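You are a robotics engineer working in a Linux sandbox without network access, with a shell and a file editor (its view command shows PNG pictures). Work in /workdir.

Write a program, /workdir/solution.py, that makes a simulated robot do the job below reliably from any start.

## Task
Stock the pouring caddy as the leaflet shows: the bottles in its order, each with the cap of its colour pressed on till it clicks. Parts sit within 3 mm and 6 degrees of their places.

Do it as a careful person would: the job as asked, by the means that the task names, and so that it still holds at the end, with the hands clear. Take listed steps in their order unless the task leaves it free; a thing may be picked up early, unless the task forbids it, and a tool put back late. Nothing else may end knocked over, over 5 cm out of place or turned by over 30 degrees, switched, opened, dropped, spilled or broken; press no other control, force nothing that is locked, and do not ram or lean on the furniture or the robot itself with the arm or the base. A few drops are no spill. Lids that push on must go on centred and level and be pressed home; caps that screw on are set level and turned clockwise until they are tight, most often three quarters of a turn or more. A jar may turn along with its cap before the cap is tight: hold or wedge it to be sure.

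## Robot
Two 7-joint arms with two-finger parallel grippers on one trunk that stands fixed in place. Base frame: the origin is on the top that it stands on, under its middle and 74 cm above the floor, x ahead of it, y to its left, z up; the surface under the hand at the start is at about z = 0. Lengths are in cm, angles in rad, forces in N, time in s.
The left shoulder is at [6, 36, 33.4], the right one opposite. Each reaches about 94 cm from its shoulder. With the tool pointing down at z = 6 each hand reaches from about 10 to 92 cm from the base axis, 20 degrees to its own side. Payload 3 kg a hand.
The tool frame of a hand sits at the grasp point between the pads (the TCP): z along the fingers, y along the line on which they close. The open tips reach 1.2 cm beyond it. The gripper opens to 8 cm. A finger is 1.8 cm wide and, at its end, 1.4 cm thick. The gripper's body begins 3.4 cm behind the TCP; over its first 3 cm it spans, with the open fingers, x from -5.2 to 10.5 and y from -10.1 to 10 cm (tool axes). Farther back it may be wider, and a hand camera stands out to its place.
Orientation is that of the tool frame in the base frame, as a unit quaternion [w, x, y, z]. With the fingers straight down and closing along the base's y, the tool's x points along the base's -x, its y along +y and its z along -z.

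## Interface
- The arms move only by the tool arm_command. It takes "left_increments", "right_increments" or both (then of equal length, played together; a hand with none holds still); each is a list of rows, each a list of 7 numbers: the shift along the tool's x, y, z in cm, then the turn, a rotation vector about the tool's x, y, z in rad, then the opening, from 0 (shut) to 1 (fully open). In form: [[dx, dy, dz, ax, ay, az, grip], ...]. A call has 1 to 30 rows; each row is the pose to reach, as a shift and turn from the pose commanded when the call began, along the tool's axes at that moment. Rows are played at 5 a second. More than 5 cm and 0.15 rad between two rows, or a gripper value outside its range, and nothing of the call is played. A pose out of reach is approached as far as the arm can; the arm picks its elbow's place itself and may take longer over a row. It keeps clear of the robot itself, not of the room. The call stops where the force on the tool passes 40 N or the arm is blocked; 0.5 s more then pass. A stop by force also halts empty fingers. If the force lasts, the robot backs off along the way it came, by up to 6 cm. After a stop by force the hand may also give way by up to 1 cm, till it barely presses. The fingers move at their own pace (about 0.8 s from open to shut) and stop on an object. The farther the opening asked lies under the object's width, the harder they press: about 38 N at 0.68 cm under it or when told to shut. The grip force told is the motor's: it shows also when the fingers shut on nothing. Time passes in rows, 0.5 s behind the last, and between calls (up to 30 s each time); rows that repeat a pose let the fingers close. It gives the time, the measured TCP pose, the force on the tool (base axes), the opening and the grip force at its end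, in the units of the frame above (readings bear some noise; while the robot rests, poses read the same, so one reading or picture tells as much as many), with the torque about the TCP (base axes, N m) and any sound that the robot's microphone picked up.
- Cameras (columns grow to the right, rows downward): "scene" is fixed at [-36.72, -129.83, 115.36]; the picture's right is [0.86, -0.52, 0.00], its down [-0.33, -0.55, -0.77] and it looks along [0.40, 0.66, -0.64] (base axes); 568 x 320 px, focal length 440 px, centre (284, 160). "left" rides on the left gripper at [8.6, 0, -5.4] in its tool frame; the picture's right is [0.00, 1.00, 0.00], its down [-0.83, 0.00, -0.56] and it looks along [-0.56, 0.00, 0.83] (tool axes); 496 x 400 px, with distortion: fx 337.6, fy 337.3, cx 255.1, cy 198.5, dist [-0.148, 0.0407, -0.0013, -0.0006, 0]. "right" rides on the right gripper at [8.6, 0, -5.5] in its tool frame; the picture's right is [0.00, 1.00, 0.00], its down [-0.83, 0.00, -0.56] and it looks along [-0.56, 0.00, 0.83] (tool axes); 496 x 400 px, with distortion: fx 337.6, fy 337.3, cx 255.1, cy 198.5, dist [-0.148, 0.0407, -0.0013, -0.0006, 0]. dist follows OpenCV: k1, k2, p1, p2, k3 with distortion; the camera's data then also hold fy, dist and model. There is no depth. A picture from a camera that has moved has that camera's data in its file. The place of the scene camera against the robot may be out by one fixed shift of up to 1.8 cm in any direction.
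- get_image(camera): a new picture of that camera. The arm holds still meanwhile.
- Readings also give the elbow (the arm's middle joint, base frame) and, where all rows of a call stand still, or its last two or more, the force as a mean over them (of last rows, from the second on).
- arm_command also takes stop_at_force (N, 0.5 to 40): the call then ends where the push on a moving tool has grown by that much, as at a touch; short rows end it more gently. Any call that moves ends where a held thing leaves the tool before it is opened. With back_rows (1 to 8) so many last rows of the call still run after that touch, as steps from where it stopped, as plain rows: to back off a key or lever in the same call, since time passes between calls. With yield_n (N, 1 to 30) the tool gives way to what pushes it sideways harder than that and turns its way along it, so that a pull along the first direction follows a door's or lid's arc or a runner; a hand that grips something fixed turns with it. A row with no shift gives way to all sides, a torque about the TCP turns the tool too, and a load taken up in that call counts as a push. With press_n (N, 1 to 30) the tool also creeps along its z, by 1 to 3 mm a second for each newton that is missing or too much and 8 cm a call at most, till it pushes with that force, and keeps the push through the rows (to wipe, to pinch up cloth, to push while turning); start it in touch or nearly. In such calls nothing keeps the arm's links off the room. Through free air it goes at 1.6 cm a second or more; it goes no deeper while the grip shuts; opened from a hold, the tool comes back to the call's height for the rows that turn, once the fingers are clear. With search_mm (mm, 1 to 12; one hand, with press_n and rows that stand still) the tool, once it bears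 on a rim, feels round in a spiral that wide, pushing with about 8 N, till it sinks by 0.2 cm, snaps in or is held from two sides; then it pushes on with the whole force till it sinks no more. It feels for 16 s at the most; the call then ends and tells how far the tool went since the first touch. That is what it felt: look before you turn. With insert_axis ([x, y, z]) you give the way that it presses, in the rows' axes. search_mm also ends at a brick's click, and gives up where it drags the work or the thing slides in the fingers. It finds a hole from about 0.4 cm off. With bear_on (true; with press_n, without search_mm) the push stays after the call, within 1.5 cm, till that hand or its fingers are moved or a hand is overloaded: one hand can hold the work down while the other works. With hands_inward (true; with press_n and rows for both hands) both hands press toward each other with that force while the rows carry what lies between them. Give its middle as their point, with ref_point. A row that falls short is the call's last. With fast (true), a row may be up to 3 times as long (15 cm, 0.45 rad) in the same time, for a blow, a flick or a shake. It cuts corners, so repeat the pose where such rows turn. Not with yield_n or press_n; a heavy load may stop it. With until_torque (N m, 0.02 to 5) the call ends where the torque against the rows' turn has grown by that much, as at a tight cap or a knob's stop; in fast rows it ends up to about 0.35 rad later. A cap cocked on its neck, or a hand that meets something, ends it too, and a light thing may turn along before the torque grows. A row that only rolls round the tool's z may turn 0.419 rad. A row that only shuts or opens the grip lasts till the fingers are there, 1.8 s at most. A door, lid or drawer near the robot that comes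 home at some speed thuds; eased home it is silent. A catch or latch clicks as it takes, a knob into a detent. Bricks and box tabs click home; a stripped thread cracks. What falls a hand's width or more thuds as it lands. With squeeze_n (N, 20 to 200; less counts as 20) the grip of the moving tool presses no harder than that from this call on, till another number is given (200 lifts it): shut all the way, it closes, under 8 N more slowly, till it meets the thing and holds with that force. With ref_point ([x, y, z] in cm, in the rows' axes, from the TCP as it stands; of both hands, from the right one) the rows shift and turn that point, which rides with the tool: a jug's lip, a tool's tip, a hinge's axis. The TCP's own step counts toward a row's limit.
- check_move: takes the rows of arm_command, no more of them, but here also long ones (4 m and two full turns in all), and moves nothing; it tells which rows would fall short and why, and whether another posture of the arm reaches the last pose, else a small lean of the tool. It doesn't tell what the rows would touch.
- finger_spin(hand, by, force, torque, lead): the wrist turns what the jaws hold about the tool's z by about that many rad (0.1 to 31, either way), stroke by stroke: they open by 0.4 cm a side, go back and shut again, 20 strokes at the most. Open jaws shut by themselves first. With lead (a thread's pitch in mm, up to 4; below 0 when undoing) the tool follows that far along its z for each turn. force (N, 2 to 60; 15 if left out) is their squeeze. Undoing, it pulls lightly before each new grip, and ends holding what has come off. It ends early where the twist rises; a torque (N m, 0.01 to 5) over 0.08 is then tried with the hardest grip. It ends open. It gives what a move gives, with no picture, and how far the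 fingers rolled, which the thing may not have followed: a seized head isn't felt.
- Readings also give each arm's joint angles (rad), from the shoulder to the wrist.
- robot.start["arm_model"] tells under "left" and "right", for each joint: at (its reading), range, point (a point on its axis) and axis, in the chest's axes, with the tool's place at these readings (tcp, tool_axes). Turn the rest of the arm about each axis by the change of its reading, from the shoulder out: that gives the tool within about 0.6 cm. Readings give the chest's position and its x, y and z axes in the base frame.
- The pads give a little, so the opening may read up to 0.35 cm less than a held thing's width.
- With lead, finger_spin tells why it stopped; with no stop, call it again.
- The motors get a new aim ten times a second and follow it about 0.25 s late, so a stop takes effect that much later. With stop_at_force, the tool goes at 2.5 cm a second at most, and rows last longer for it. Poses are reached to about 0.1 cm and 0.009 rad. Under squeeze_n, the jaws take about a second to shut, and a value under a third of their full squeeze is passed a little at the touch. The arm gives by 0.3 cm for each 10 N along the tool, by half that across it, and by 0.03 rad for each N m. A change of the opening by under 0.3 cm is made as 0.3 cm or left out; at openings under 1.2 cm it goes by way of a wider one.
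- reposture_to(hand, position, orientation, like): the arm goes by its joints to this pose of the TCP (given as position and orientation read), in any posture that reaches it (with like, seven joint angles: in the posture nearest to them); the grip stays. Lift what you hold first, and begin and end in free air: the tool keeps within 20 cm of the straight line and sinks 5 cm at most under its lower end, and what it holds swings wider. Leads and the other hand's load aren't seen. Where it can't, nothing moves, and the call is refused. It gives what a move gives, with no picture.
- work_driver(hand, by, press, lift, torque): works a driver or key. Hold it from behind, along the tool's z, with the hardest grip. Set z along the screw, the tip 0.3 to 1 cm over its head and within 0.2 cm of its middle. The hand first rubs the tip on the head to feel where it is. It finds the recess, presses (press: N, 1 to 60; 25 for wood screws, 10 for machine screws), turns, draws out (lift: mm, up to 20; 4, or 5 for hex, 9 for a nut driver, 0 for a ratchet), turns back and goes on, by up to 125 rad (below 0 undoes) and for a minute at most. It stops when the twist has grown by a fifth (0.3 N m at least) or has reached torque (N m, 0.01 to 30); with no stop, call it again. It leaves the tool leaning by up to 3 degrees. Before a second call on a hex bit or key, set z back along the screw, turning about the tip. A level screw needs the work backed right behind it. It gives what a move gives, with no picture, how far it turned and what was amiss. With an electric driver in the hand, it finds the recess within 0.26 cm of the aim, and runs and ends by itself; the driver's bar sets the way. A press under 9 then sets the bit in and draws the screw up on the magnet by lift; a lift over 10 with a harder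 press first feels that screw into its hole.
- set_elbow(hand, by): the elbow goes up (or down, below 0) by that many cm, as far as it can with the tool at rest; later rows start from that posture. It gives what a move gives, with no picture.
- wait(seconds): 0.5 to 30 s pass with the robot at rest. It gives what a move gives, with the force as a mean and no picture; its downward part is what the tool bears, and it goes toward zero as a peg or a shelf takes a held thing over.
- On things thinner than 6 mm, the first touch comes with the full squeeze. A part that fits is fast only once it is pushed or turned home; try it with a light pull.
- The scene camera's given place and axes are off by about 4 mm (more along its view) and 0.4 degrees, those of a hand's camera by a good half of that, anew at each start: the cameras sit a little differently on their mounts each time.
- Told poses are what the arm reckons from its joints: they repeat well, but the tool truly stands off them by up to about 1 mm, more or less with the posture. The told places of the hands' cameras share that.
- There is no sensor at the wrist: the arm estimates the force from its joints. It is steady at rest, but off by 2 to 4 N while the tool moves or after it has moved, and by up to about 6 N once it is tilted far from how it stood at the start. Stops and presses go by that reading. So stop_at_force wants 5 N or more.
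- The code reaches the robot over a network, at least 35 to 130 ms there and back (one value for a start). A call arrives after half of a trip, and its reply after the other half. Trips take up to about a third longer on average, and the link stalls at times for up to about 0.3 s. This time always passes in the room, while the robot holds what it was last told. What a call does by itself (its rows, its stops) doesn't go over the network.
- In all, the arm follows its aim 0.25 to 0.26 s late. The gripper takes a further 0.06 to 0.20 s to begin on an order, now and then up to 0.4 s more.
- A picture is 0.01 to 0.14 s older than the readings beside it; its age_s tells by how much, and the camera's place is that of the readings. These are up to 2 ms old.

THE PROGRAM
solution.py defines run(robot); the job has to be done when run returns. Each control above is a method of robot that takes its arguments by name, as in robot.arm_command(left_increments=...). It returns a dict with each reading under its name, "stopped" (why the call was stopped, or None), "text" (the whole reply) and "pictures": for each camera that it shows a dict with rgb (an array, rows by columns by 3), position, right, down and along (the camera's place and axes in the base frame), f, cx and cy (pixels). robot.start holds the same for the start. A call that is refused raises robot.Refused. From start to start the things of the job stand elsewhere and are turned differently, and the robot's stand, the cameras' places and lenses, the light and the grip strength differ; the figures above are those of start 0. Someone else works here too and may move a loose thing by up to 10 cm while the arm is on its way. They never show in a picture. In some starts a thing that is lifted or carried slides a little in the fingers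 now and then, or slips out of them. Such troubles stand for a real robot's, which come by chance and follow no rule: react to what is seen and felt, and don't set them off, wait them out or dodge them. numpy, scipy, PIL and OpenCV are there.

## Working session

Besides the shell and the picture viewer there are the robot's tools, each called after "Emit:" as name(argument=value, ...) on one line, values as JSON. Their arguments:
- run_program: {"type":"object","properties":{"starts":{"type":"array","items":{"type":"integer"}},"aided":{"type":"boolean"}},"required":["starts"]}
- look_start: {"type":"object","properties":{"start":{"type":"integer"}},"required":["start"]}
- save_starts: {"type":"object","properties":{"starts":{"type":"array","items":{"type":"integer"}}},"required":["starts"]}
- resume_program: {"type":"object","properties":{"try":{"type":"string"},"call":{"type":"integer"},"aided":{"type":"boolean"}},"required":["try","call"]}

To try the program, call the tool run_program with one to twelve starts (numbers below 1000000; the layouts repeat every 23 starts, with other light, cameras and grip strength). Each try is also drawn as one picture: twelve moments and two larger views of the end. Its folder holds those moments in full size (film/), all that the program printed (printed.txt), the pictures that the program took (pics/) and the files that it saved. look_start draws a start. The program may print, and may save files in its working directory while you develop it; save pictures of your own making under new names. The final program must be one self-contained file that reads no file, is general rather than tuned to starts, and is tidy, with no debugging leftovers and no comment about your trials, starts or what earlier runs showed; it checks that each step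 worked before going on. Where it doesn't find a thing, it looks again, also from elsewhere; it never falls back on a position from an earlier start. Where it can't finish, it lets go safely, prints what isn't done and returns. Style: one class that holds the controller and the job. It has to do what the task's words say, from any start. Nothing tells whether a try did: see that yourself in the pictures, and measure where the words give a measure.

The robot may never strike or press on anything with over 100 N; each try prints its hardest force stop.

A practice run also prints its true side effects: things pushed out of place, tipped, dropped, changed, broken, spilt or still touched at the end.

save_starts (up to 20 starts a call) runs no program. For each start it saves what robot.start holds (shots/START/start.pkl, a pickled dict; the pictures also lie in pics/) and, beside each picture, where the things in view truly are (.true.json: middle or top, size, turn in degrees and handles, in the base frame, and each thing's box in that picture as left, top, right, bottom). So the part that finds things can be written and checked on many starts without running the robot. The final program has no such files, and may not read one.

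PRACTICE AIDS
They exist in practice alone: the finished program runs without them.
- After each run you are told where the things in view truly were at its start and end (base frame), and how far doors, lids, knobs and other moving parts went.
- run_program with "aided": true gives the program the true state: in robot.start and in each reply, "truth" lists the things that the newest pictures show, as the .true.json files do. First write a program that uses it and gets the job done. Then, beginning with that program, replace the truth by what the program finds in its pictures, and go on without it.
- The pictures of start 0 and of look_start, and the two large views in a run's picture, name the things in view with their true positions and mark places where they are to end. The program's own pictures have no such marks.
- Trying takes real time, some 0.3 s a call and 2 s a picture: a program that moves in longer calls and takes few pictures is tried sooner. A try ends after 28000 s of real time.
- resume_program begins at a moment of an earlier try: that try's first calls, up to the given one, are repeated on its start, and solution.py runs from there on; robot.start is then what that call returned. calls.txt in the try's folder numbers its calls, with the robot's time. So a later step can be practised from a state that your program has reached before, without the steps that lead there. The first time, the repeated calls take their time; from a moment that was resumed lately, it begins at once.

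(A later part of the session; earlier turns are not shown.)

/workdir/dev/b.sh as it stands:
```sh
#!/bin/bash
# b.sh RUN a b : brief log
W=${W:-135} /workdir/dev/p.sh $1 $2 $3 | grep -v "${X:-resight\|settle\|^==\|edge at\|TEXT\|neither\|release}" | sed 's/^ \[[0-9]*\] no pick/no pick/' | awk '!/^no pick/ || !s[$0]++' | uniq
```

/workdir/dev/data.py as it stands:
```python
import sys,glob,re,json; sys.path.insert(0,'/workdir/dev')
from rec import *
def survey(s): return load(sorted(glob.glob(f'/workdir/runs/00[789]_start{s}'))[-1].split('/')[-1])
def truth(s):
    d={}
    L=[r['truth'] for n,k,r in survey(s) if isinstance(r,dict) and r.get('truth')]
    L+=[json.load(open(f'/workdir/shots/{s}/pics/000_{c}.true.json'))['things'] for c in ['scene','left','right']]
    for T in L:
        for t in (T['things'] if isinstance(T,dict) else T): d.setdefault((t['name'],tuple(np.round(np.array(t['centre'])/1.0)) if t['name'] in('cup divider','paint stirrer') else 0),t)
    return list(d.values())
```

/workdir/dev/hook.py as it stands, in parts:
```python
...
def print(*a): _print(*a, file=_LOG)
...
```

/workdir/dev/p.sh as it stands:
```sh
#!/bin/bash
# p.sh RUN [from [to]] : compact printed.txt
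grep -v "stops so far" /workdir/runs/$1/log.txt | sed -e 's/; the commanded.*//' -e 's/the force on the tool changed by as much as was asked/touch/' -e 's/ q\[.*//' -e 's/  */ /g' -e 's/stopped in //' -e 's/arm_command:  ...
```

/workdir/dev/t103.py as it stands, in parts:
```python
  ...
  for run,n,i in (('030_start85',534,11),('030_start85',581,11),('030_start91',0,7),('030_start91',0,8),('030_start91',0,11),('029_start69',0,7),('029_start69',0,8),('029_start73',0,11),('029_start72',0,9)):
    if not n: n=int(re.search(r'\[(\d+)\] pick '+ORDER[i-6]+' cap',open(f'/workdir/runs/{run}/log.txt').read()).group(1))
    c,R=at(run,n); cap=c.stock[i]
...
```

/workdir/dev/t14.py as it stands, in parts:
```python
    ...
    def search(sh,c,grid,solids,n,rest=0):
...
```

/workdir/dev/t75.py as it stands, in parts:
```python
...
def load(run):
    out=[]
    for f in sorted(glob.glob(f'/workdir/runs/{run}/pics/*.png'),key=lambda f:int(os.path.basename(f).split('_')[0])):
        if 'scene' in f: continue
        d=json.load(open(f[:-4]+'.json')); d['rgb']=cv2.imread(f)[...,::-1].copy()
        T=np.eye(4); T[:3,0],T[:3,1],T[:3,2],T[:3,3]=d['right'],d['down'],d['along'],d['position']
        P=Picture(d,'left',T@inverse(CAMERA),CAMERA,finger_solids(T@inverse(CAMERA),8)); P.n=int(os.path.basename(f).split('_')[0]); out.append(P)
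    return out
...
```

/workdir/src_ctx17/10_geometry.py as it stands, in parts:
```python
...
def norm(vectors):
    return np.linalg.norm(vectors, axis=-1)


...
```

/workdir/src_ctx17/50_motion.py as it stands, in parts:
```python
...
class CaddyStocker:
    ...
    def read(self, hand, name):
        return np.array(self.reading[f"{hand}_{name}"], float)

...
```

```bash
cd /workdir; cat src/50_motion.py
```

```text
# ------------------------------------------------------------------------ controller and job

CRUISE = 13.5  # Height above which hands and loads cross the table.
ATTEMPTS, PASSES, TIME_LIMIT = 12, 3, 6000
# Until the room has been seen, the arms keep out of the far part of the table and from beside it.
UNSEEN_ROOM = [box((64, -200, 0), (200, 200, 200)), box((CLEAR_AHEAD, -200, 0), (200, 200, 30)), *sides(-44, 44)]
TABLE_BACK = -6
BEHIND_TABLE = box((-200, -200, -0.5), (TABLE_BACK, 200, 0))
# A way to bring a hand down on a thing in that pose: from which posture, with the other arm in which,
# and the direction from which it makes the last stretch.
Reach = namedtuple("Reach", "cost hand grip pose posture park lift")
# How a hand leaves again: along lift up to a level, then straight to the place at which it started in that posture.
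WayOut = namedtuple("WayOut", "lift level start posture")
Load = namedtuple("Load", "thing hand grip")


def cheapest(reaches):
    return min(reaches, key=lambda reach: reach.cost, default=None)


class Setback(Exception):
    """A step did not work."""


class CaddyStocker:
    """Drives the robot and does the job."""

    def __init__(self, robot):
        self.robot = robot
        self.reading = dict(robot.start)
        self.rng = np.random.default_rng(0)
        self.opening = dict.fromkeys(HANDS, FULL_GAP)
        self.mount = {hand: CAMERA.copy() for hand in HANDS}
        self.wood = dict.fromkeys(HANDS, WOOD)
        self.pad_views = {hand: [] for hand in HANDS}
        self.shunned = {hand: [] for hand in HANDS}
        self.caddy, self.rack, self.leaflet = Thing(CADDY, "brown"), Thing(RACK, "wood"), Thing(LEAFLET, "white")
        self.stock = stock_list(self.caddy)
        self.things = [self.caddy, self.rack, self.leaflet, *self.stock]
        self.room_solids = UNSEEN_ROOM
        self.grid = self.free = None         # Points on the table, and which of them have nothing strange on them.
        self.way_out = {}                    # For a hand that is down, how it came there.
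        self.load = None
        self.last_seen = {}
        self.missed = defaultdict(list)      # For a thing, the poses in which the fingers did not get it.
        self.unfaced = {thing for thing in self.stock if thing.shape is CAP}  # Their mouths may be at either end.
        self.faint = set()                   # Things that are hard to see, so that not seeing them means little.
        self.given_up = set()                # Lost things that have been searched for in vain.
        self.done = set()
        self.setbacks = self.misses = 0      # Setbacks with the thing that is due, and since the last pick.
        self.heard = ""

    # ---- talking to the robot

    def call(self, control, **arguments):
        """Runs a control and returns why it was stopped, if it was."""
        try:
            reply = getattr(self.robot, control)(**arguments)
        except self.robot.Refused as refusal:
            raise Setback(f"{control} was refused: {refusal}") from refusal
        self.reading.update(reply)
        self.heard += reply.get("heard") or ""
        return reply["stopped"]

    def read(self, hand, name):
        return np.array(self.reading[f"{hand}_{name}"], float)

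    def tool(self, hand):
        pose = shift(*self.read(hand, "position"))
        pose[:3, :3] = Rotation.from_quat(np.roll(self.read(hand, "orientation"), -1)).as_matrix()
        return pose

    def posture(self, hand):
        return self.read(hand, "joint angles")

    def play(self, hand, steps, **options):
        rows = [[*map(float, step), self.opening[hand] / FULL_GAP] for step in steps]
        return self.call("arm_command", **{f"{hand}_increments": rows}, **options)

    def glide(self, hand, *goals, stride=3.0, start=None, **options):
        """Moves the tool along straight lines through the goals, by at most stride for each row; tells why it did not arrive.

        The moves count from where the tool is, or from start: where it would be if nothing pressed on it.
        """
        rows, start = [np.zeros(6)], self.tool(hand) if start is None else start
        for goal in goals:
            way = six_of(inverse(start) @ goal) - rows[-1]
            count = int(max(norm(way[:3]) / stride, norm(way[3:]) / min(0.1, stride / 5))) + 1
            rows += list(rows[-1] + np.linspace(0, way, min(count, 30 // len(goals)) + 1)[1:])
        stopped = self.play(hand, rows[1:], **options)
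        return stopped or not self.has_reached(hand, goals[-1]) and f"the {hand} arm falls short"

    def has_reached(self, hand, goal):
        miss = six_of(inverse(goal) @ self.tool(hand))
        return norm(miss[:3]) < 0.45 and norm(miss[3:]) < 0.04

    def approach(self, hand, *goals, **options):
        """Like glide, but not to arrive is a setback, after which the arm shuns the postures of that way down."""
        stopped = self.glide(hand, *goals, **options)
        if not self.has_reached(hand, goals[-1]):
            self.shunned[hand] += [self.posture(hand), self.way_out[hand].posture]
            raise Setback(stopped)

    def set_fingers(self, hand, opening, **options):
        self.opening[hand] = float(np.clip(opening, 0, FULL_GAP))
        self.play(hand, [np.zeros(6)], **options)

    def open_hand(self, hand):
        """Opens the fingers all the way; if a hollow thing hangs on them and stops them, they shut once to shed it."""
        self.set_fingers(hand, FULL_GAP)
        if self.read(hand, "finger_gap") < FULL_GAP - 1:
            self.set_fingers(hand, 0)
            self.set_fingers(hand, FULL_GAP)

    # ---- planning motions

    def solids(self, *without):
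        return [solid for thing in self.things if thing.pose is not None and thing not in without for solid in thing.solids]

    def scene(self, hand, other, level, *without):
        """The solids and the zones that an arm must keep clear of, with the other in that posture and the table at that level."""
        arm = arm_solids(OTHER[hand], other)
        return (Solids(TRUNK + arm + self.room_solids + self.solids(*without) + [floor_at(level)]),
                Solids(FOOT_ZONES + [solid._replace(pad=solid.pad + BERTH) for solid in arm]))

    def carries(self, hand):
        return self.load is not None and self.load.hand == hand

    def spheres(self, hand):
        """The hand, with its load."""
        spheres = hand_spheres(self.opening[hand])
        return with_load(spheres, self.load.thing, self.load.grip) if self.carries(hand) else spheres

    def is_at(self, hand, posture):
        return np.abs(self.posture(hand) - posture).max() < 0.2

    def parks(self, hand):
        """Where the arm can wait, the nearest first."""
        return sorted(PARKS, key=lambda park: norm(park - self.posture(hand)))

    def aversion(self, hand, postures, other):
        """High for postures at a joint's limit, folded, close to the other arm's shoulder, and where the robot would not go before."""
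        wrists, shoulder = carry(link_frames(hand, postures)[:, 8], [(0, 0, -13)]), link_spheres(link_frames(OTHER[hand], other), (1, 2))
        costs = 4 * ramp(-sphere_gap(wrists, np.array([12]), *shoulder), -2.5, 5) + 4 * np.exp(-limit_room(postures) / 0.04).sum(1)
        elbow, roll, wrist = postures[:, 3], np.abs(postures[:, 4]), postures[:, 5]
        costs += 4 * ramp(elbow, 2.95, 0.12) + 8 * ramp(elbow, 2.78, 0.12) * ramp(-np.abs(roll - 1.6), -0.5, 0.2)
        costs += 2 * ramp(-wrist, -0.2, 0.5) * ramp(roll, 1.1, 0.6)
        return costs + sum(4 * (np.abs(postures - shunned).max(1) < 0.4) for shunned in self.shunned[hand])

    def effort(self, hand, postures, park):
        """The cost of going to each posture, with the other arm parked there."""
        return posture_cost(postures, self.posture(hand)) + self.aversion(hand, postures, park) + 0.5 * (not self.is_at(OTHER[hand], park))

    def route(self, hand, goal):
        """Postures from the present one to the goal between which the arm can swing freely, high over the table."""
        ends, spheres, other = np.array([self.posture(hand), goal]), self.spheres(hand), self.posture(OTHER[hand])
        scenes = self.scene(hand, other, 0), [Solids([floor_at(CRUISE - 1.5)] + (self.held().solids if self.carries(OTHER[hand]) else []))]
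        end_room = [arm_room(hand, ends, spheres, *scene) - slack for scene, slack in zip(scenes, (0.1, 1.0))]

        def spare(postures):
            """The room beyond what is wanted, which is less near the ends."""
            away = np.abs(postures[:, None] - ends).max(2)
            return np.min([arm_room(hand, postures, spheres, *scene) - np.minimum(1.5, (room + 4 * away).min(1))
                           for scene, room in zip(scenes, end_room)], axis=0)

        def scatter(centres, width):
            """Roomy postures around the centres."""
            postures = centres + self.rng.normal(size=centres.shape) * self.rng.uniform(0.15, width, (len(centres), 1)) * (1, 0.8, 0.6, 0.8, 0.6, 0.7, 1)
            postures = np.clip(postures, JOINT_LOW + 0.1, JOINT_HIGH - 0.1)
            return postures[(spare(postures) > 1) & (link_frames(hand, postures)[:, 8, 2, 3] < 70)]

        def vias(stage, tips):
            """Postures around the straight way, at first the best of them, and later also some around the tips."""
            line = ends[0] + self.rng.uniform(size=(500, 1)) * (goal - ends[0])
            postures = scatter(line + self.rng.uniform(-0.7, 1.5, (500, 1)).clip(0) * (DRAWN_IN - line) * (DRAWN_IN != 0), 1.0)
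            postures = postures[np.argsort(norm(postures[:, None] - ends).sum(1) + 0.4 * self.aversion(hand, postures, other))]
            return np.vstack([postures[::stage][:20], *(scatter(self.rng.choice(own, 100), 0.6)[:20] for own in tips if stage > 2)])

        if points := join(ends, vias, spare):
            return points
        raise Setback(f"no free way for the {hand} arm")

    def stray(self, hand, posture):
        """How far the arm's links are from where they are in that posture."""
        frames = link_frames(hand, np.array([posture, self.posture(hand)]))
        return norm(frames[0, :, :3, 3] - frames[1, :, :3, 3])[[4, 5, 8]].max()

    def reposture(self, hand, posture):
        """Goes to a posture by the joints or, where the robot refuses that, by leading the tool along the same way."""
        pose, start = tool_at(hand, posture), self.posture(hand)
        try:
            stopped = self.call("reposture_to", hand=hand, position=pose[:3, 3].tolist(), like=posture.tolist(),
                                orientation=np.roll(Rotation.from_matrix(pose[:3, :3]).as_quat(), 1).tolist())
        except Setback:
            for via in np.linspace(start, posture, int(np.abs(posture - start).max() / 0.3) + 2)[1:]:
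                if (stopped := self.glide(hand, tool_at(hand, via))) or self.stray(hand, via) > 8:
                    break
        if stopped:
            raise Setback(stopped)

    def swing(self, hand, goal):
        """Brings the arm to a posture, planning anew whenever it has left the route."""
        for slack in (2.5, 2.5, 6, 6, 6):
            points = self.route(hand, goal)
            legs = [np.linspace(a, b, int(np.abs(b - a)[:6].max() / 0.9) + 2)[1:] for a, b in zip(points, points[1:])]
            for posture in np.vstack(legs):
                self.reposture(hand, posture)
                if not self.is_at(hand, posture):
                    break
            if self.stray(hand, goal) < slack and norm((self.tool(hand) - tool_at(hand, goal))[:3, 3]) < 1:
                return
        raise Setback(f"the {hand} arm has not reached its posture")

    def park(self, hand, posture):
        for _ in range(3):
            with suppress(Setback):
                if not self.is_at(hand, posture):
                    self.swing(hand, posture)
        if not self.is_at(hand, posture):
            raise Setback(f"the {hand} arm cannot get out of the way")

    def travel(self, hand, goal, park):
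        """Parks the other arm, if need be after making way for it, and brings this one to a posture."""
        try:
            self.park(OTHER[hand], park)
        except Setback:
            self.park(hand, self.parks(hand)[0])
            self.park(OTHER[hand], park)
        try:
            self.swing(hand, goal)
        except Setback:
            self.shunned[hand].append(goal)
            raise

    def come_down(self, hand, goal, lift, distance, **options):
        """Brings a hand to that distance from the goal, in the direction of lift, and notes the way back."""
        hover = shift(*distance * lift) @ goal
        self.way_out.setdefault(hand, WayOut(lift, hover[2, 3], self.tool(hand)[:3, 3], self.posture(hand)))
        self.approach(hand, hover, stride=1.5, **options)

    def rise(self, hand):
        """Takes a hand back the way it came down, also if its load slips out meanwhile."""
        if hand in self.way_out:
            lift, level, start, _ = self.way_out.pop(hand)
            for _ in range(2):
                tool = self.tool(hand)
                goals = shift(*max(level - tool[2, 3], 0) * lift / lift[2]) @ tool, shift(*start - tool[:3, 3]) @ tool
                if "left the tool" not in (self.glide(hand, *goals, stride=1.2) or ""):
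                    break
```

```bash
cd /workdir; W=190 dev/b.sh 036_start158 415 760 | head -150
```

```text
 [416] aim [0.36 0.36 0.36] gap 1.55 dgrip [-0. -0. -0.] [0.03 0.01 -0.03] dhost [-0.04 0.01 0.04] yellow bottle err [0.02 -0.05 0.05] tilt 0
 [419] STOP row 7 (left hand): touch
 [420] STOP row 7 (left hand): touch
 [420] HEARD snap
 [426] face purple cap [0.35 0. ] lean 90 -> 90 
 [426] pick purple cap [45.57 -16.7 0.85] left lean 12 w2.8 cost 8.6
 [435] put stopover [33.15 57.87 0.85] cost 10.3
 [437] STOP reposture_to: stopped (left hand): the held thing left the tool
 [437] HEARD thud
purple cap: stopped (left hand): the held thing left the tool
 [438] HEARD thud, thud, thud, thud
 [448] locate purple cap [0. 0.08] False cpu 7
 [458] locate purple cap [0. 0.07] False cpu 11
 [475] locate purple cap [0.01 0.15] False cpu 9
 [490] locate purple cap [0. 0.19] False cpu 11
 [500] locate purple cap [0. 0.16] False cpu 8
 [516] locate purple cap [0. 0.13] False cpu 8
 [526] locate purple cap [0. 0.3] [72.33 -18.86 1.43] lean 131 level False base None cpu 7
 [530] face purple cap [-0.22 0. ] lean 131 -> 56 
 [530] pick purple cap [72.21 -18.79 1.38] right lean 57 w2.8 cost 15.6
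 [539] SHORT [0.2 0.51 -2.12 0.06 -0.04 -0.02] [0.58 0.76 -0.34 1.98 2.86 0.69 0.37]
purple cap: the right arm falls short
 [541] pick purple cap [72.09 -18.61 1.9 ] right lean 59 w2.8 cost 12.1
 [549] STOP row 4 (right hand): touch
purple cap: the purple cap is not in the fingers
 [562] locate purple cap [0. 0.37] [72.36 -18. 1.33] lean 143 level False base None cpu 5
 [565] face purple cap [-0.13 0. ] lean 143 -> 46 
 [565] pick purple cap [72.34 -18.2 1.21] right lean 57 w2.8 cost 16.9
purple cap: the purple cap is not in the fingers
 [587] locate purple cap [0. 0.31] [72.32 -17.96 0.85] lean 90 level True base None cpu 6
 [590] face purple cap [-0.45 0. ] lean 90 -> 90 
 [590] pick purple cap [72.23 -18.11 0.85] right lean 51 w2.8 cost 22.1
purple cap: the purple cap is not in the fingers
 [612] locate purple cap [0. 0.27] False cpu 6
 [618] locate purple cap [0. 0.27] False cpu 9
 [632] locate purple cap [0. 0.29] [72.44 -17.75 1.17] lean 142 level False base None cpu 10
 [642] face purple cap [-0.2 0. ] lean 142 -> 40 
 [642] pick purple cap [72.42 -17.78 1.15] right lean 57 w2.8 cost 22.2
 [651] STOP row 4 (right hand): touch
purple cap: row 4 (right hand): touch
 [653] pick purple cap [72.21 -18.09 1.36] right lean 56 w2.8 cost 18.6
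purple cap: the purple cap is not in the fingers
 [674] locate purple cap [0. 0.28] False cpu 5
 [680] locate purple cap [0. 0.27] False cpu 8
 [700] locate purple cap [0. 0.3] [71.83 -18.03 1.2 ] lean 0 level True base None cpu 10
 [713] face purple cap [0. -0.02 0. -0.19] lean 0 -> 0 
 [713] pick purple cap [71.87 -18.09 1.2 ] right lean 55 w2.8 cost 16.1
purple cap: the purple cap is not in the fingers
 [734] locate purple cap [0. 0.29] [72.56 -17.69 1.12] lean 149 level False base None cpu 5
 [737] face purple cap [-0.26 0. ] lean 149 -> 33 
 [737] pick purple cap [72.58 -17.8 1.1 ] right lean 55 w2.8 cost 30.7
 [747] STOP row 3 (right hand): the force on the tool passed its limit at 40 N (the readings are from after the stop)
purple cap: row 3 (right hand): the force on the tool passed its limit at 40 N (the readings are from after the stop)
no pick for purple cap [72.86 -17.91 1.22]
 [749] pick purple cap [72.86 -17.91 1.22] right lean 33 w7.1 cost 26.3
 [749] pick purple cap [72.86 -17.91 1.22] right lean 33 w7.1 cost 31.3
 [749] pick sky measuring cup [56.31 -21.68 2.4 ] right lean 0 w3.8 cost 3.3
 [760] put stopover [46. -38.98 0. ] cost 4.9
```

```bash
cd /workdir; W=190 dev/b.sh 036_start159 480 600 | head -80
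```

```text
 [480] STOP row 7 (left hand): touch
 [481] STOP row 6 (left hand): touch
 [481] HEARD snap
 [491] face orange cap [0. -0.16 0.39 0. ] lean 90 -> 90 orange cap err [-0.17 0.03 -0.05] tilt 90
 [491] pick orange cap [45.53 -0.07 0.85] left lean 45 w1.7 cost 3.9
 [501] put seat [35.37 33.98 9.1 ] cost 7.8
 [503] STOP reposture_to: stopped (left hand): the held thing left the tool
 [503] HEARD thud
orange cap: stopped (left hand): the held thing left the tool
 [520] locate orange cap [0. 0.39] [67.68 19.85 1.86] lean 142 level False base None cpu 6
 [524] face orange cap [-0.32 0. ] lean 142 -> 38 orange cap err [-0.24 -0.92 0.71] tilt 90
no pick for orange cap [67.56 19.88 1.81]
 [538] locate orange cap [0. 0.38] [68.3 20.46 1.2 ] lean 180 level True base None orange cap err [0.5 -0.34 0.1 ] tilt 90 cpu 7
 [553] face orange cap [0. 0. 0. 0. 0. 0. 0. 0. 0. 0.] lean 180 -> 180 orange cap err [0.47 -0.13 0.1 ] tilt 90
no pick for orange cap [68.27 20.67 1.2 ]
 [564] locate orange cap [0. 0.37] [67.74 20.31 1.11] lean 147 level False base None orange cap err [-0.06 -0.49 0.01] tilt 90 cpu 7
 [582] face orange cap [0. 0. 0. 0. 0. 0. 0. 0. 0. 0.] lean 147 -> 151 orange cap err [0.13 -0.33 0.28] tilt 90
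no pick for orange cap [67.93 20.47 1.38]
 [593] locate orange cap [0. 0.35] [68.02 20.41 1.1 ] lean 44 level False base None orange cap err [0.22 -0.39 0. ] tilt 90 cpu 7
 [597] face orange cap [0. -0.42] lean 44 -> 45 orange cap err [0.22 -0.4 -0.03] tilt 90
no pick for orange cap [68.02 20.4 1.07]
```

```bash
cd /workdir; cat dev/v.py | head -40; ls runs/036_start158/film runs/036_start159/film; ls runs/036_start158/pics | awk -F_ '$1>=520 && $1<=545'; ls runs/036_start159/pics | awk -F_ '$1>=500 && $1<=560'
```

```text
"v.py RUN a:b|i,j cols scale [crop=x0,y0,x1,y1] [draw] : montage of a run's pictures -> pics/m.png"
from lib import *
import os
class Run:
    def __init__(s,name):
        s.dir=sorted(glob.glob(f'/workdir/runs/{name}'))[-1]; d=pickle.load(open(s.dir+'/rec.pkl','rb')); s.log,s.first,s.notes,s.states=d['log'],d['first'],dict(d['notes']),d['states']
        s.files=sorted((f for f in glob.glob(s.dir+'/pics/*.png') if not os.path.basename(f).startswith('000')),key=lambda f:int(os.path.basename(f).split('_')[0]))
        s.shots=[i+s.first for i,(n,k,r) in enumerate(s.log) if n=='get_image']; s.files=s.files[-len(s.shots):]
    def reading(s,n):
        rd={}
        for nm,k,r in s.log[:n-s.first+1]:
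            if isinstance(r,dict): rd.update(r)
        return rd
    def world(s,n):
        st=s.notes[n]; c=CaddyStocker(type('R',(),dict(start=s.reading(n))))
        for t,(p,b) in zip(c.things,st['things']): t.pose,t.base=p,None if b is None else c.things[b]
        c.mount,c.wood=st['mount'],st['wood']; c.load=st['load'] and Load(c.things[st['load'][0]],st['load'][1],Grip(*st['load'][2]))
        for h in HANDS: c.opening[h]=float(c.read(h,'finger_gap'))
        return c
    def picture(s,n):
        c=s.world(n); h=s.log[n-s.first][1]['camera']; d=dict(s.log[n-s.first][2]['pictures'][h]); d['rgb']=cv2.imread(s.files[s.shots.index(n)])[...,::-1].copy()
        T=c.tool(h); arms=arm_solids(OTHER[h],c.posture(OTHER[h]),-3.4)+arm_solids(h,c.posture(h))[:12]
        return Picture(d,h,T,c.mount[h],finger_solids(T,c.read(h,'finger_gap'))+TRUNK+arms,c.wood[h])
    def truth(s,n): return s.log[n-s.first][2].get('truth')
    def pick(s,spec):
        if ':' in spec: a,b=map(int,spec.split(':')); return [n for n in s.shots if a<=n<=b]
        return [min(s.shots,key=lambda n:abs(n-int(k))) for k in spec.split(',')]
if __name__=='__main__':
    R=Run(sys.argv[1]); ims=[]; sc=float(sys.argv[4]); o=dict((a+'=').split('=')[:2] for a in sys.argv[5:])
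    for n in R.pick(sys.argv[2]):
        P=R.picture(n); c=R.world(n)
        T=[t for t in c.things if t.pose is not None and t is not c.leaflet]+([c.held()] if c.load and c.load.hand==P.hand else []) if 'draw' in o else []
        im=cv2.resize(P.data['rgb'],None,fx=sc,fy=sc,interpolation=cv2.INTER_CUBIC if sc>1 else cv2.INTER_AREA)
        for t in T:
            if P.shows(t.probes).any():
                pts=outline(P,t,c.solids(t))[0]
                for u in (P.project(pts)+.5)*sc-.5 if len(pts) else []: cv2.circle(im,tuple(np.int32(u*16)),10,(0,255,0),-1,shift=4)
        im=np.ascontiguousarray(im[::-1,::-1])
        if 'crop' in o: x0,y0,x1,y1=(int(int(v)*sc) for v in o['crop'].split(',')); im=im[y0:y1,x0:x1].copy()
        cv2.putText(im,str(n),(3,14),0,.5,(255,0,0),1); ims.append(im)
runs/036_start158/film:
00_0s.png
01_48s.png
02_145s.png
03_228s.png
04_436s.png
05_672s.png
06_936s.png
07_1160s.png
08_1596s.png
09_1962s.png
10_2563s.png
11_2730s.png

runs/036_start159/film:
00_0s.png
01_92s.png
02_197s.png
03_317s.png
04_619s.png
05_945s.png
06_1293s.png
07_1791s.png
08_2443s.png
09_2855s.png
10_3333s.png
11_3766s.png
520_right.json
520_right.png
524_right.json
524_right.png
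527_right.json
527_right.png
532_right.json
532_right.png
540_left.json
540_left.png
544_left.json
544_left.png
500_left.json
500_left.png
504_left.json
504_left.png
507_left.json
507_left.png
511_left.json
511_left.png
514_left.json
514_left.png
521_left.json
521_left.png
524_left.json
524_left.png
536_left.json
536_left.png
539_left.json
539_left.png
543_left.json
543_left.png
546_left.json
546_left.png
556_left.json
556_left.png
560_left.json
560_left.png
```

View /workdir/runs/036_start158/film.png

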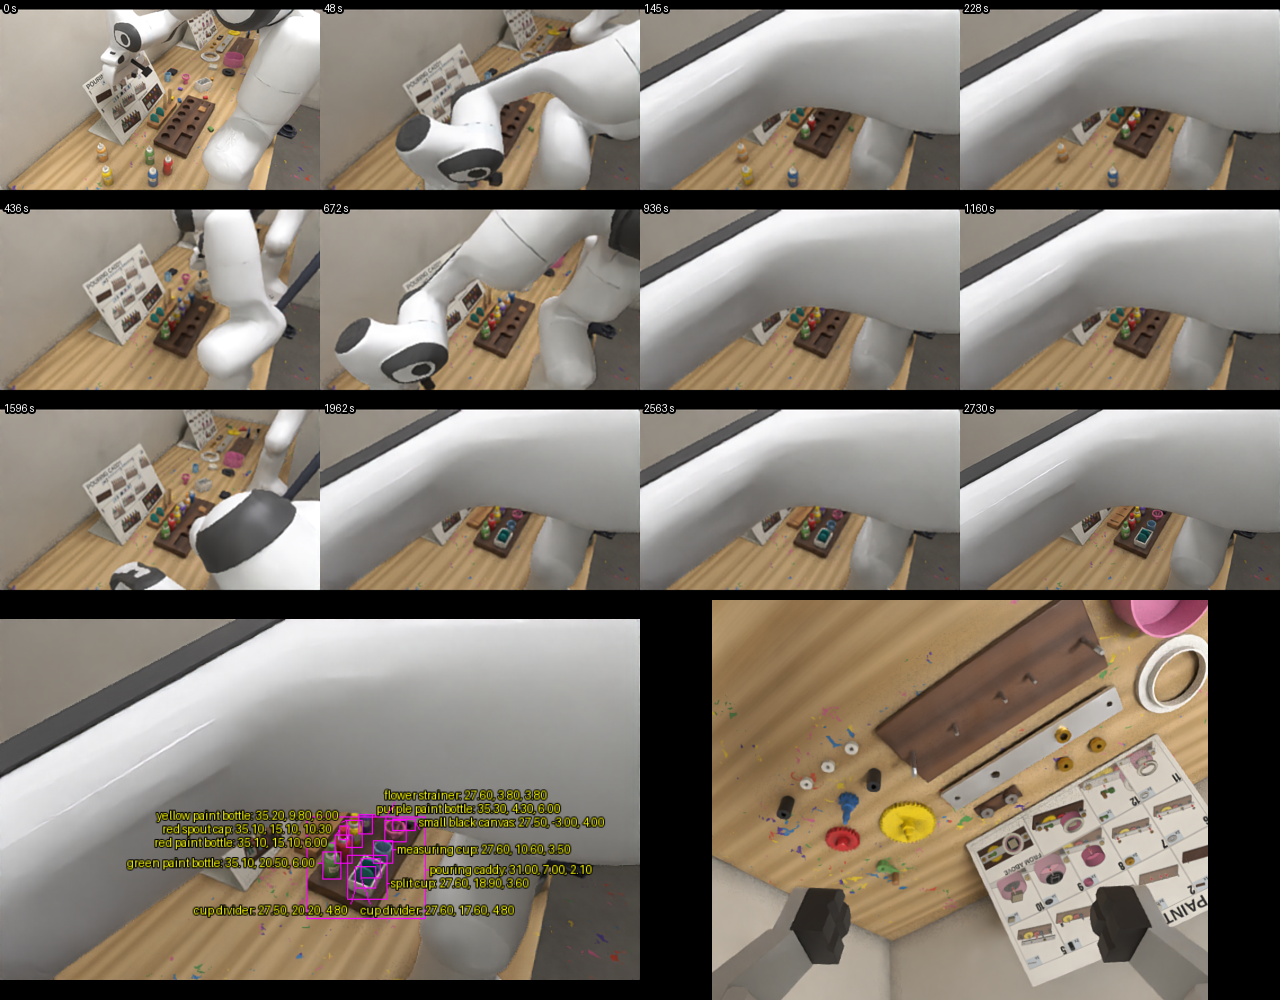

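```bash
cd /workdir/dev; export OMP_NUM_THREADS=1 OPENBLAS_NUM_THREADS=1; python3 v.py 036_start158 438:548 6 0.5; cp ../pics/m.png ../pics/m1.png; python3 v.py 036_start159 503:600 5 0.6
```

```text
(no output)
```

View /workdir/pics/m1.png

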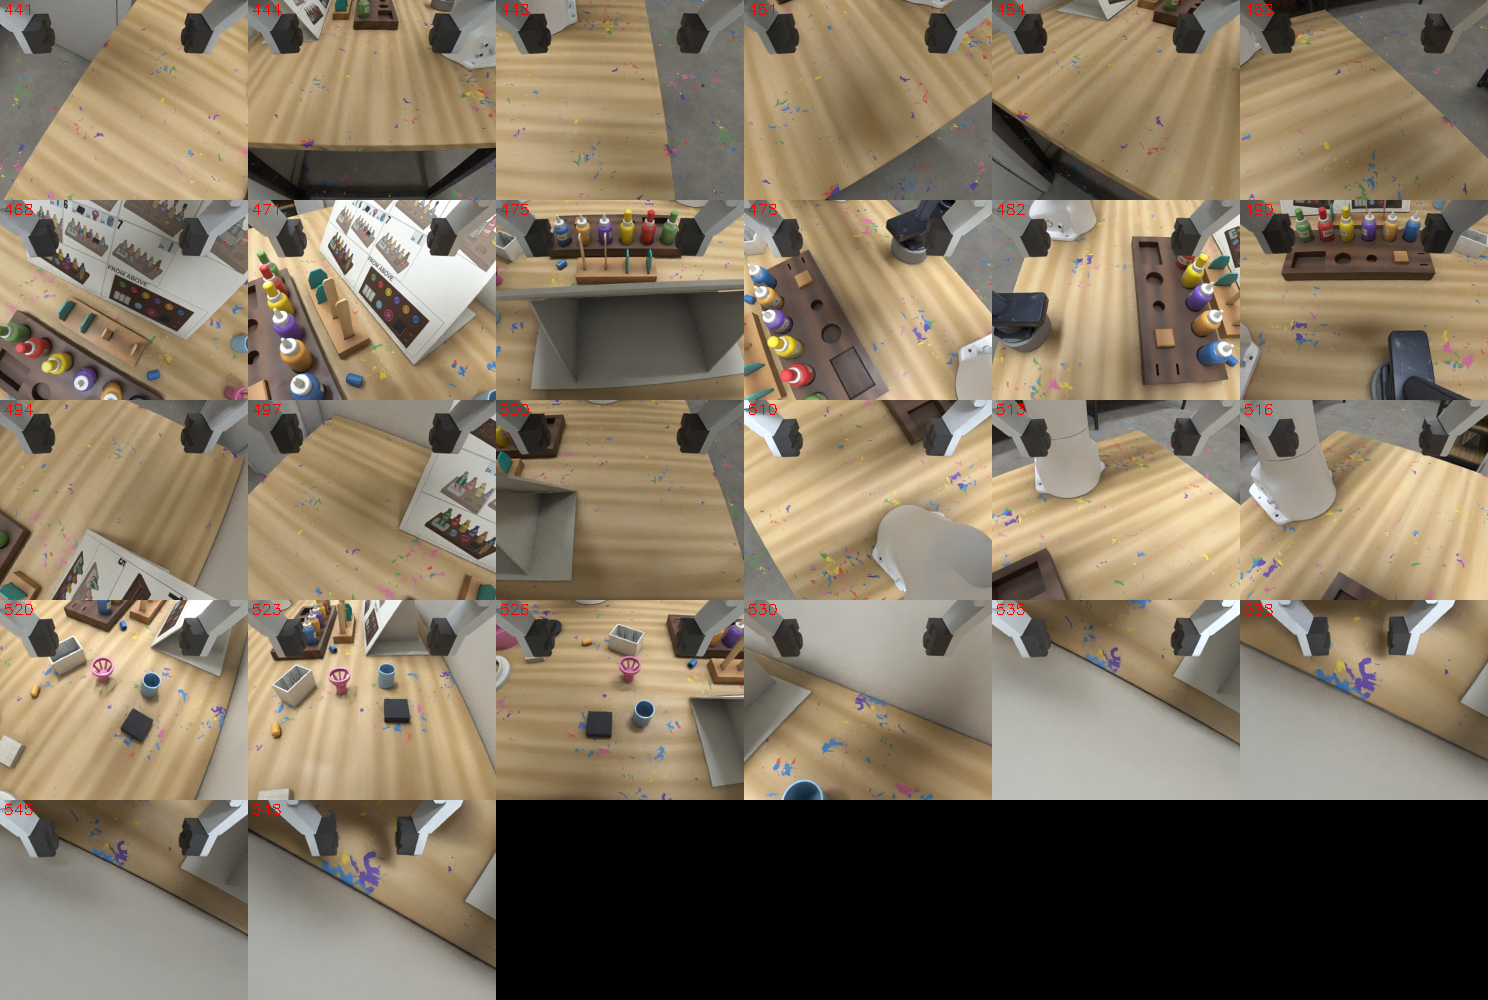

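View /workdir/pics/m.png

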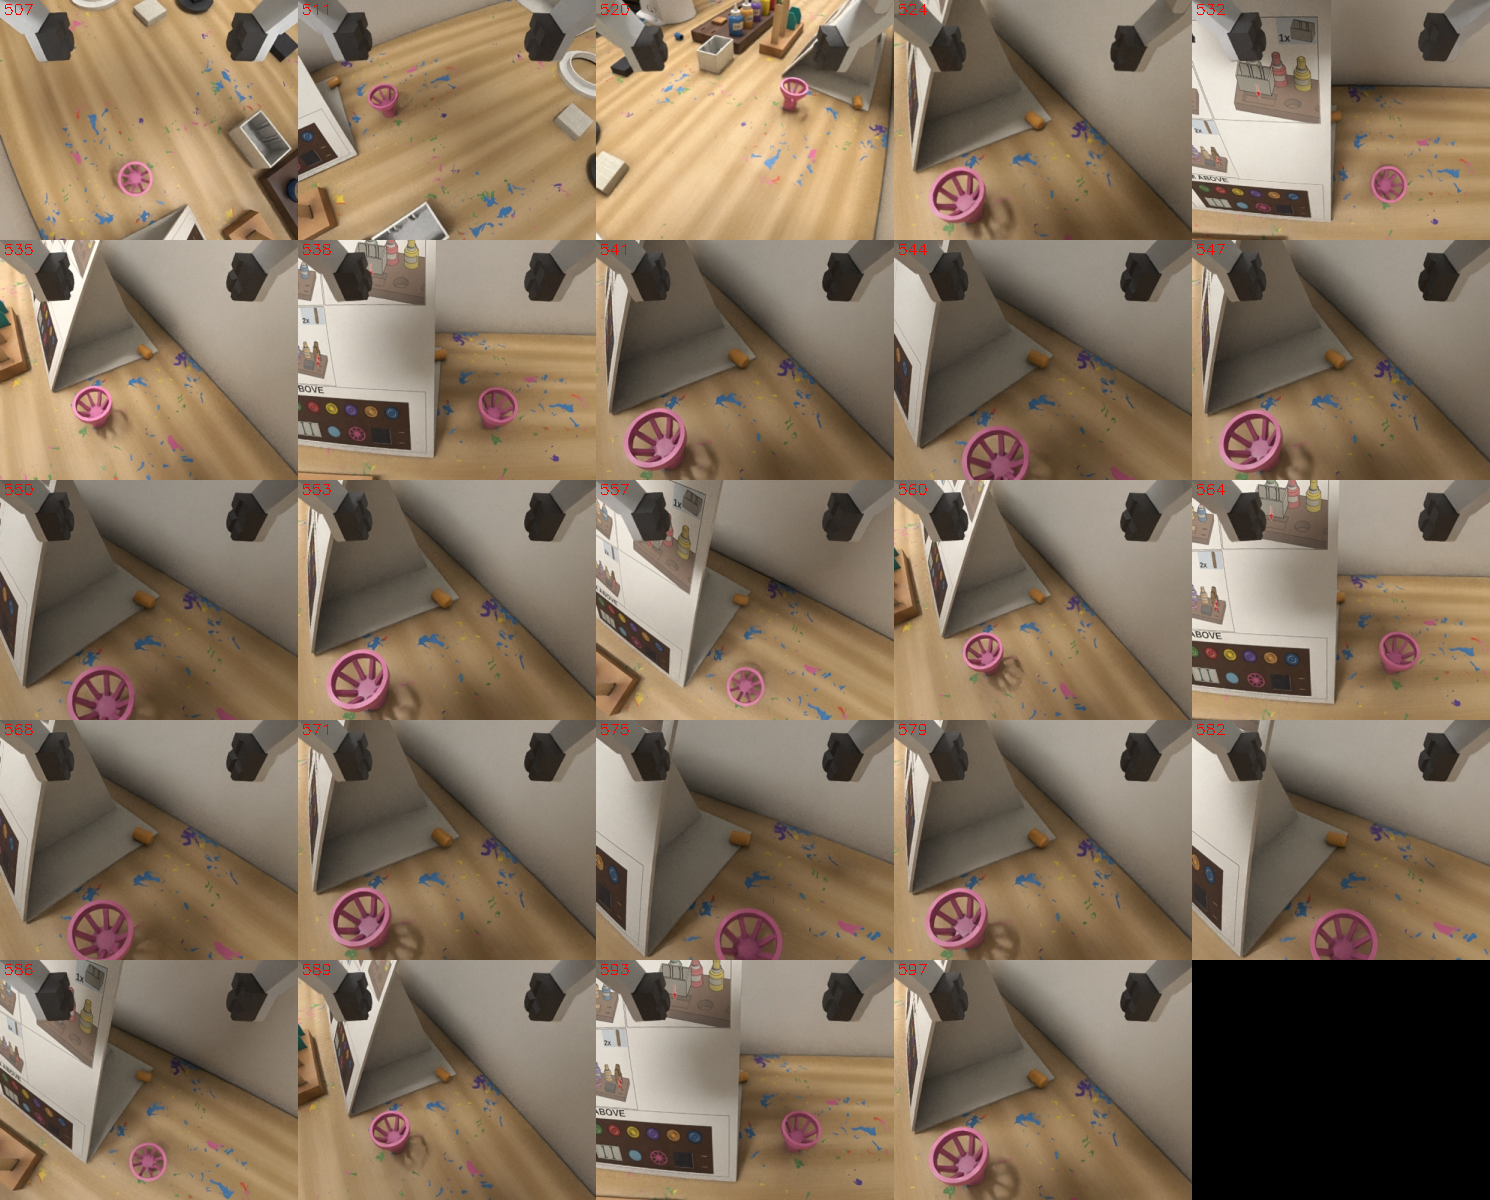

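```bash
cd /workdir/dev; export OMP_NUM_THREADS=1 OPENBLAS_NUM_THREADS=1; cat lib.py | head -20; cat > t110.py <<'E'
"slips: where the hand was, and where the thing was found"
from lib import *
import re,sys
for d in sorted(glob.glob('/workdir/runs/0[23][0-9]_start*')):
    if not any(d.split('/')[-1].startswith(p) for p in sys.argv[1:]): continue
    try: D=pickle.load(open(d+'/rec.pkl','rb'))
    except Exception: continue
    if D['first']: continue
    L=open(d+'/log.txt').read().split('\n')
    log=D['log']
    for i,l in enumerate(L):
        m=re.match(r' +\[ *(\d+)\] +HEARD.*thud',l)
        if not m: continue
        n=int(m.group(1))
        if 'thud' in L[i-1] or 'thud' in L[i-2]: continue
        pk=[x for x in L[:i] if re.search(r'\] +pick ',x)][-1]
        name=re.search(r'pick ([a-z ]+?) \[',pk).group(1); hand='left' if ' left' in pk else 'right'
        loc=[x for x in L[i:] if f'locate {name}' in x and 'False cpu' not in x.replace('  ',' ')[-16:]]
        nm,k,r=log[n]
        prev=[rr for _,_,rr in log[:n] if isinstance(rr,dict) and f'{hand}_position' in rr][-1]
        p=np.array(r[f'{hand}_position']); p0=np.array(prev[f'{hand}_position'])
        goal=k.get('position')
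        e=re.search(r'\] \[([^\]]*)\] lean',loc[0]) if loc else None
        e=np.array(e.group(1).split(),float) if e else None
        print(d.split('/')[-1][:13].ljust(13),n,name[:12].ljust(12),nm[:4],'from',p0.round(0),'stop',p.round(0),'goal',None if goal is None else np.round(goal),'dt %.1f'%(r['clock']-prev['clock']),'end',None if e is None else e[:2].round(0), '' if e is None else 'd %.0f'%norm((e-p)[:2]))
E
python3 t110.py 028 029 030 032 033 036 | tr -s ' ' | sed 's/\.\( \|\]\)/\1/g'
```

```text
import sys,glob; sys.path.insert(0,'/workdir/dev')
from data import *
exec(compile(''.join(open(_f).read() for _f in sorted(glob.glob('/workdir/src/[0-9]*.py'))),'/workdir/dev/all.py','exec')); open('/workdir/dev/all.py','w').write(''.join(open(_f).read() for _f in sorted(glob.glob('/workdir/src/[0-9]*.py'))))
np.set_printoptions(precision=2,suppress=True,linewidth=220)
KINDS={'pouring caddy':(CADDY,'brown',0),'split cup':(SPLIT_CUP,'white',90),'cup divider':(DIVIDER,'teal',90),'paint stirrer':(STIRRER,'table',0),'measuring cup':(MEASURING_CUP,'sky',0),'flower strainer':(STRAINER,'pink',0),'small black canvas':(CANVAS,'black',0)}
def true_thing(t):
    n=t['name']
    if n.endswith('paint bottle'): sh,c,a=BOTTLE,n.split()[0],0
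    elif n.endswith('spout cap'): sh,c,a=CAP,n.split()[0],0
    elif n in KINDS: sh,c,a=KINDS[n]
    else: return None
    return Thing(sh,c,shift(*t['centre'])@turn('z',np.radians(t['yaw']+a))@turn('y',-np.radians(t['tilt']) if t['tilt']>20 else 0)@shift(*-sh.middle))
def true_things(s): return [t for t in map(true_thing,truth(s)) if t]
def tool_of(rd,h):
    T=shift(*rd[h+'_position']); T[:3,:3]=Rotation.from_quat(np.roll(rd[h+'_orientation'],-1)).as_matrix(); return T
def pictures_of(log,mounts=None):
    out=[]
    for i,c,p,rd,_ in pics(log):
        if c=='scene': continue
        T=tool_of(rd,c); o=OTHER[c]
028_start50 56 black canvas arm_ from [35 19 15] stop [35 18 15] goal None dt 1.1 end [35 20] d 1
028_start50 83 black canvas arm_ from [34 17 15] stop [34 17 15] goal None dt 1.0 end [33 17] d 1
028_start52 106 black canvas arm_ from [34 6 15] stop [34 6 16] goal None dt 1.0 end [33 6] d 1
028_start58 53 black canvas arm_ from [28 4 15] stop [28 4 15] goal None dt 1.1 end [28 3] d 2
028_start58 82 black canvas arm_ from [25 -2 15] stop [25 -2 15] goal None dt 1.1 end [22 -8] d 6
028_start60 54 black canvas arm_ from [ 31 -33 15] stop [ 31 -33 15] goal None dt 1.0 end [ 30 -33] d 1
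028_start64 46 black canvas arm_ from [ 35 -13 16] stop [ 35 -13 16] goal None dt 0.9 end [ 35 -12] d 1
028_start64 73 black canvas arm_ from [32 -7 15] stop [32 -7 15] goal None dt 1.0 end [31 -7] d 1
028_start65 55 black canvas arm_ from [28 -1 15] stop [28 -1 15] goal None dt 1.0 end [27 -1] d 1
028_start65 85 black canvas arm_ from [29 3 15] stop [29 3 15] goal None dt 1.0 end [28 2] d 2
028_start66 55 black canvas arm_ from [36 -6 15] stop [36 -6 15] goal None dt 0.9 end [35 -6] d 1
028_start66 82 black canvas arm_ from [39 -8 15] stop [39 -8 15] goal None dt 0.9 end [38 -8] d 1
028_start67 60 black canvas arm_ from [27 23 16] stop [27 23 16] goal None dt 1.0 end [27 17] d 6
029_start68 819 blue cap repo from [31 88 14] stop [49 59 21] goal [49 58 21] dt 3.5 end [53 42] d 17
029_start69 478 purple cap repo from [37 39 19] stop [34 33 16] goal [34 32 15] dt 1.2 end [37 32] d 3
029_start70 726 pink straine arm_ from [27 -4 18] stop [27 -4 18] goal None dt 1.1 end [29 -3] d 2
029_start73 310 red cap repo from [30 70 15] stop [38 62 17] goal [47 25 28] dt 2.3 end [58 62] d 20
029_start75 612 purple cap repo from [53 51 23] stop [51 59 16] goal [50 63 15] dt 1.7 end [62 46] d 17
030_start80 248 green cap arm_ from [ 50 -53 2] stop [ 50 -51 13] goal None dt 2.7 end [ 45 -42] d 11
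030_start84 546 blue cap repo from [40 21 15] stop [43 9 17] goal [44 2 19] dt 2.3 end [41 1] d 9
030_start91 55 green bottle repo from [27 77 22] stop [29 75 23] goal [36 70 25] dt 1.4 end [26 83] d 8
032_start108 713 orange cap repo from [36 46 15] stop [40 41 16] goal [44 9 23] dt 1.6 end [54 35] d 16
032_start108 878 white split arm_ from [ 44 -33 5] stop [ 44 -33 19] goal None dt 3.3 end [ 43 -31] d 3
033_start145 401 yellow cap repo from [37 66 15] stop [42 50 17] goal [42 46 18] dt 3.2 end [62 48] d 21
033_start145 694 white split repo from [ 22 -15 30] stop [ 24 -12 29] goal [ 24 -12 29] dt 1.8 end [ 21 -34] d 22
033_start149 1025 black canvas arm_ from [ 47 -21 2] stop [ 47 -21 15] goal None dt 3.2 end [ 46 -22] d 1
036_start156 792 birch stirre repo from [46 3 24] stop [41 -6 25] goal [ 36 -16 31] dt 1.9 end [41 13] d 20
036_start158 437 purple cap repo from [56 11 30] stop [34 57 15] goal [34 57 15] dt 2.5 end [ 72 -19] d 85
036_start158 829 orange cap repo from [54 47 24] stop [36 57 16] goal [34 57 15] dt 1.5 end [47 57] d 10
036_start159 94 yellow bottl arm_ from [56 70 8] stop [56 71 22] goal None dt 3.4 end [56 71] d 0
036_start159 166 orange bottl arm_ from [44 59 8] stop [45 60 22] goal None dt 3.2 end [45 60] d 0
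036_start159 295 red cap arm_ from [41 20 1] stop [42 20 15] goal None dt 3.0 end [39 27] d 7
036_start159 503 orange cap repo from [52 -4 28] stop [50 6 21] goal [45 18 17] dt 1.9 end [68 20] d 22
036_start159 1013 blue cap repo from [24 14 15] stop [34 13 19] goal [34 13 19] dt 1.8 end [40 14] d 7
036_start160 49 green bottle arm_ from [28 77 8] stop [28 77 20] goal None dt 2.9 end [27 77] d 0
036_start160 254 blue bottle repo from [ 5 77 15] stop [25 73 20] goal [33 67 22] dt 2.5 end [35 69] d 10
036_start160 811 black canvas repo from [46 30 16] stop [43 32 17] goal [33 39 22] dt 2.2 end [44 32] d 1
036_start163 294 red cap repo from [32 80 26] stop [35 73 23] goal [37 56 18] dt 1.2 end [31 88] d 16
```

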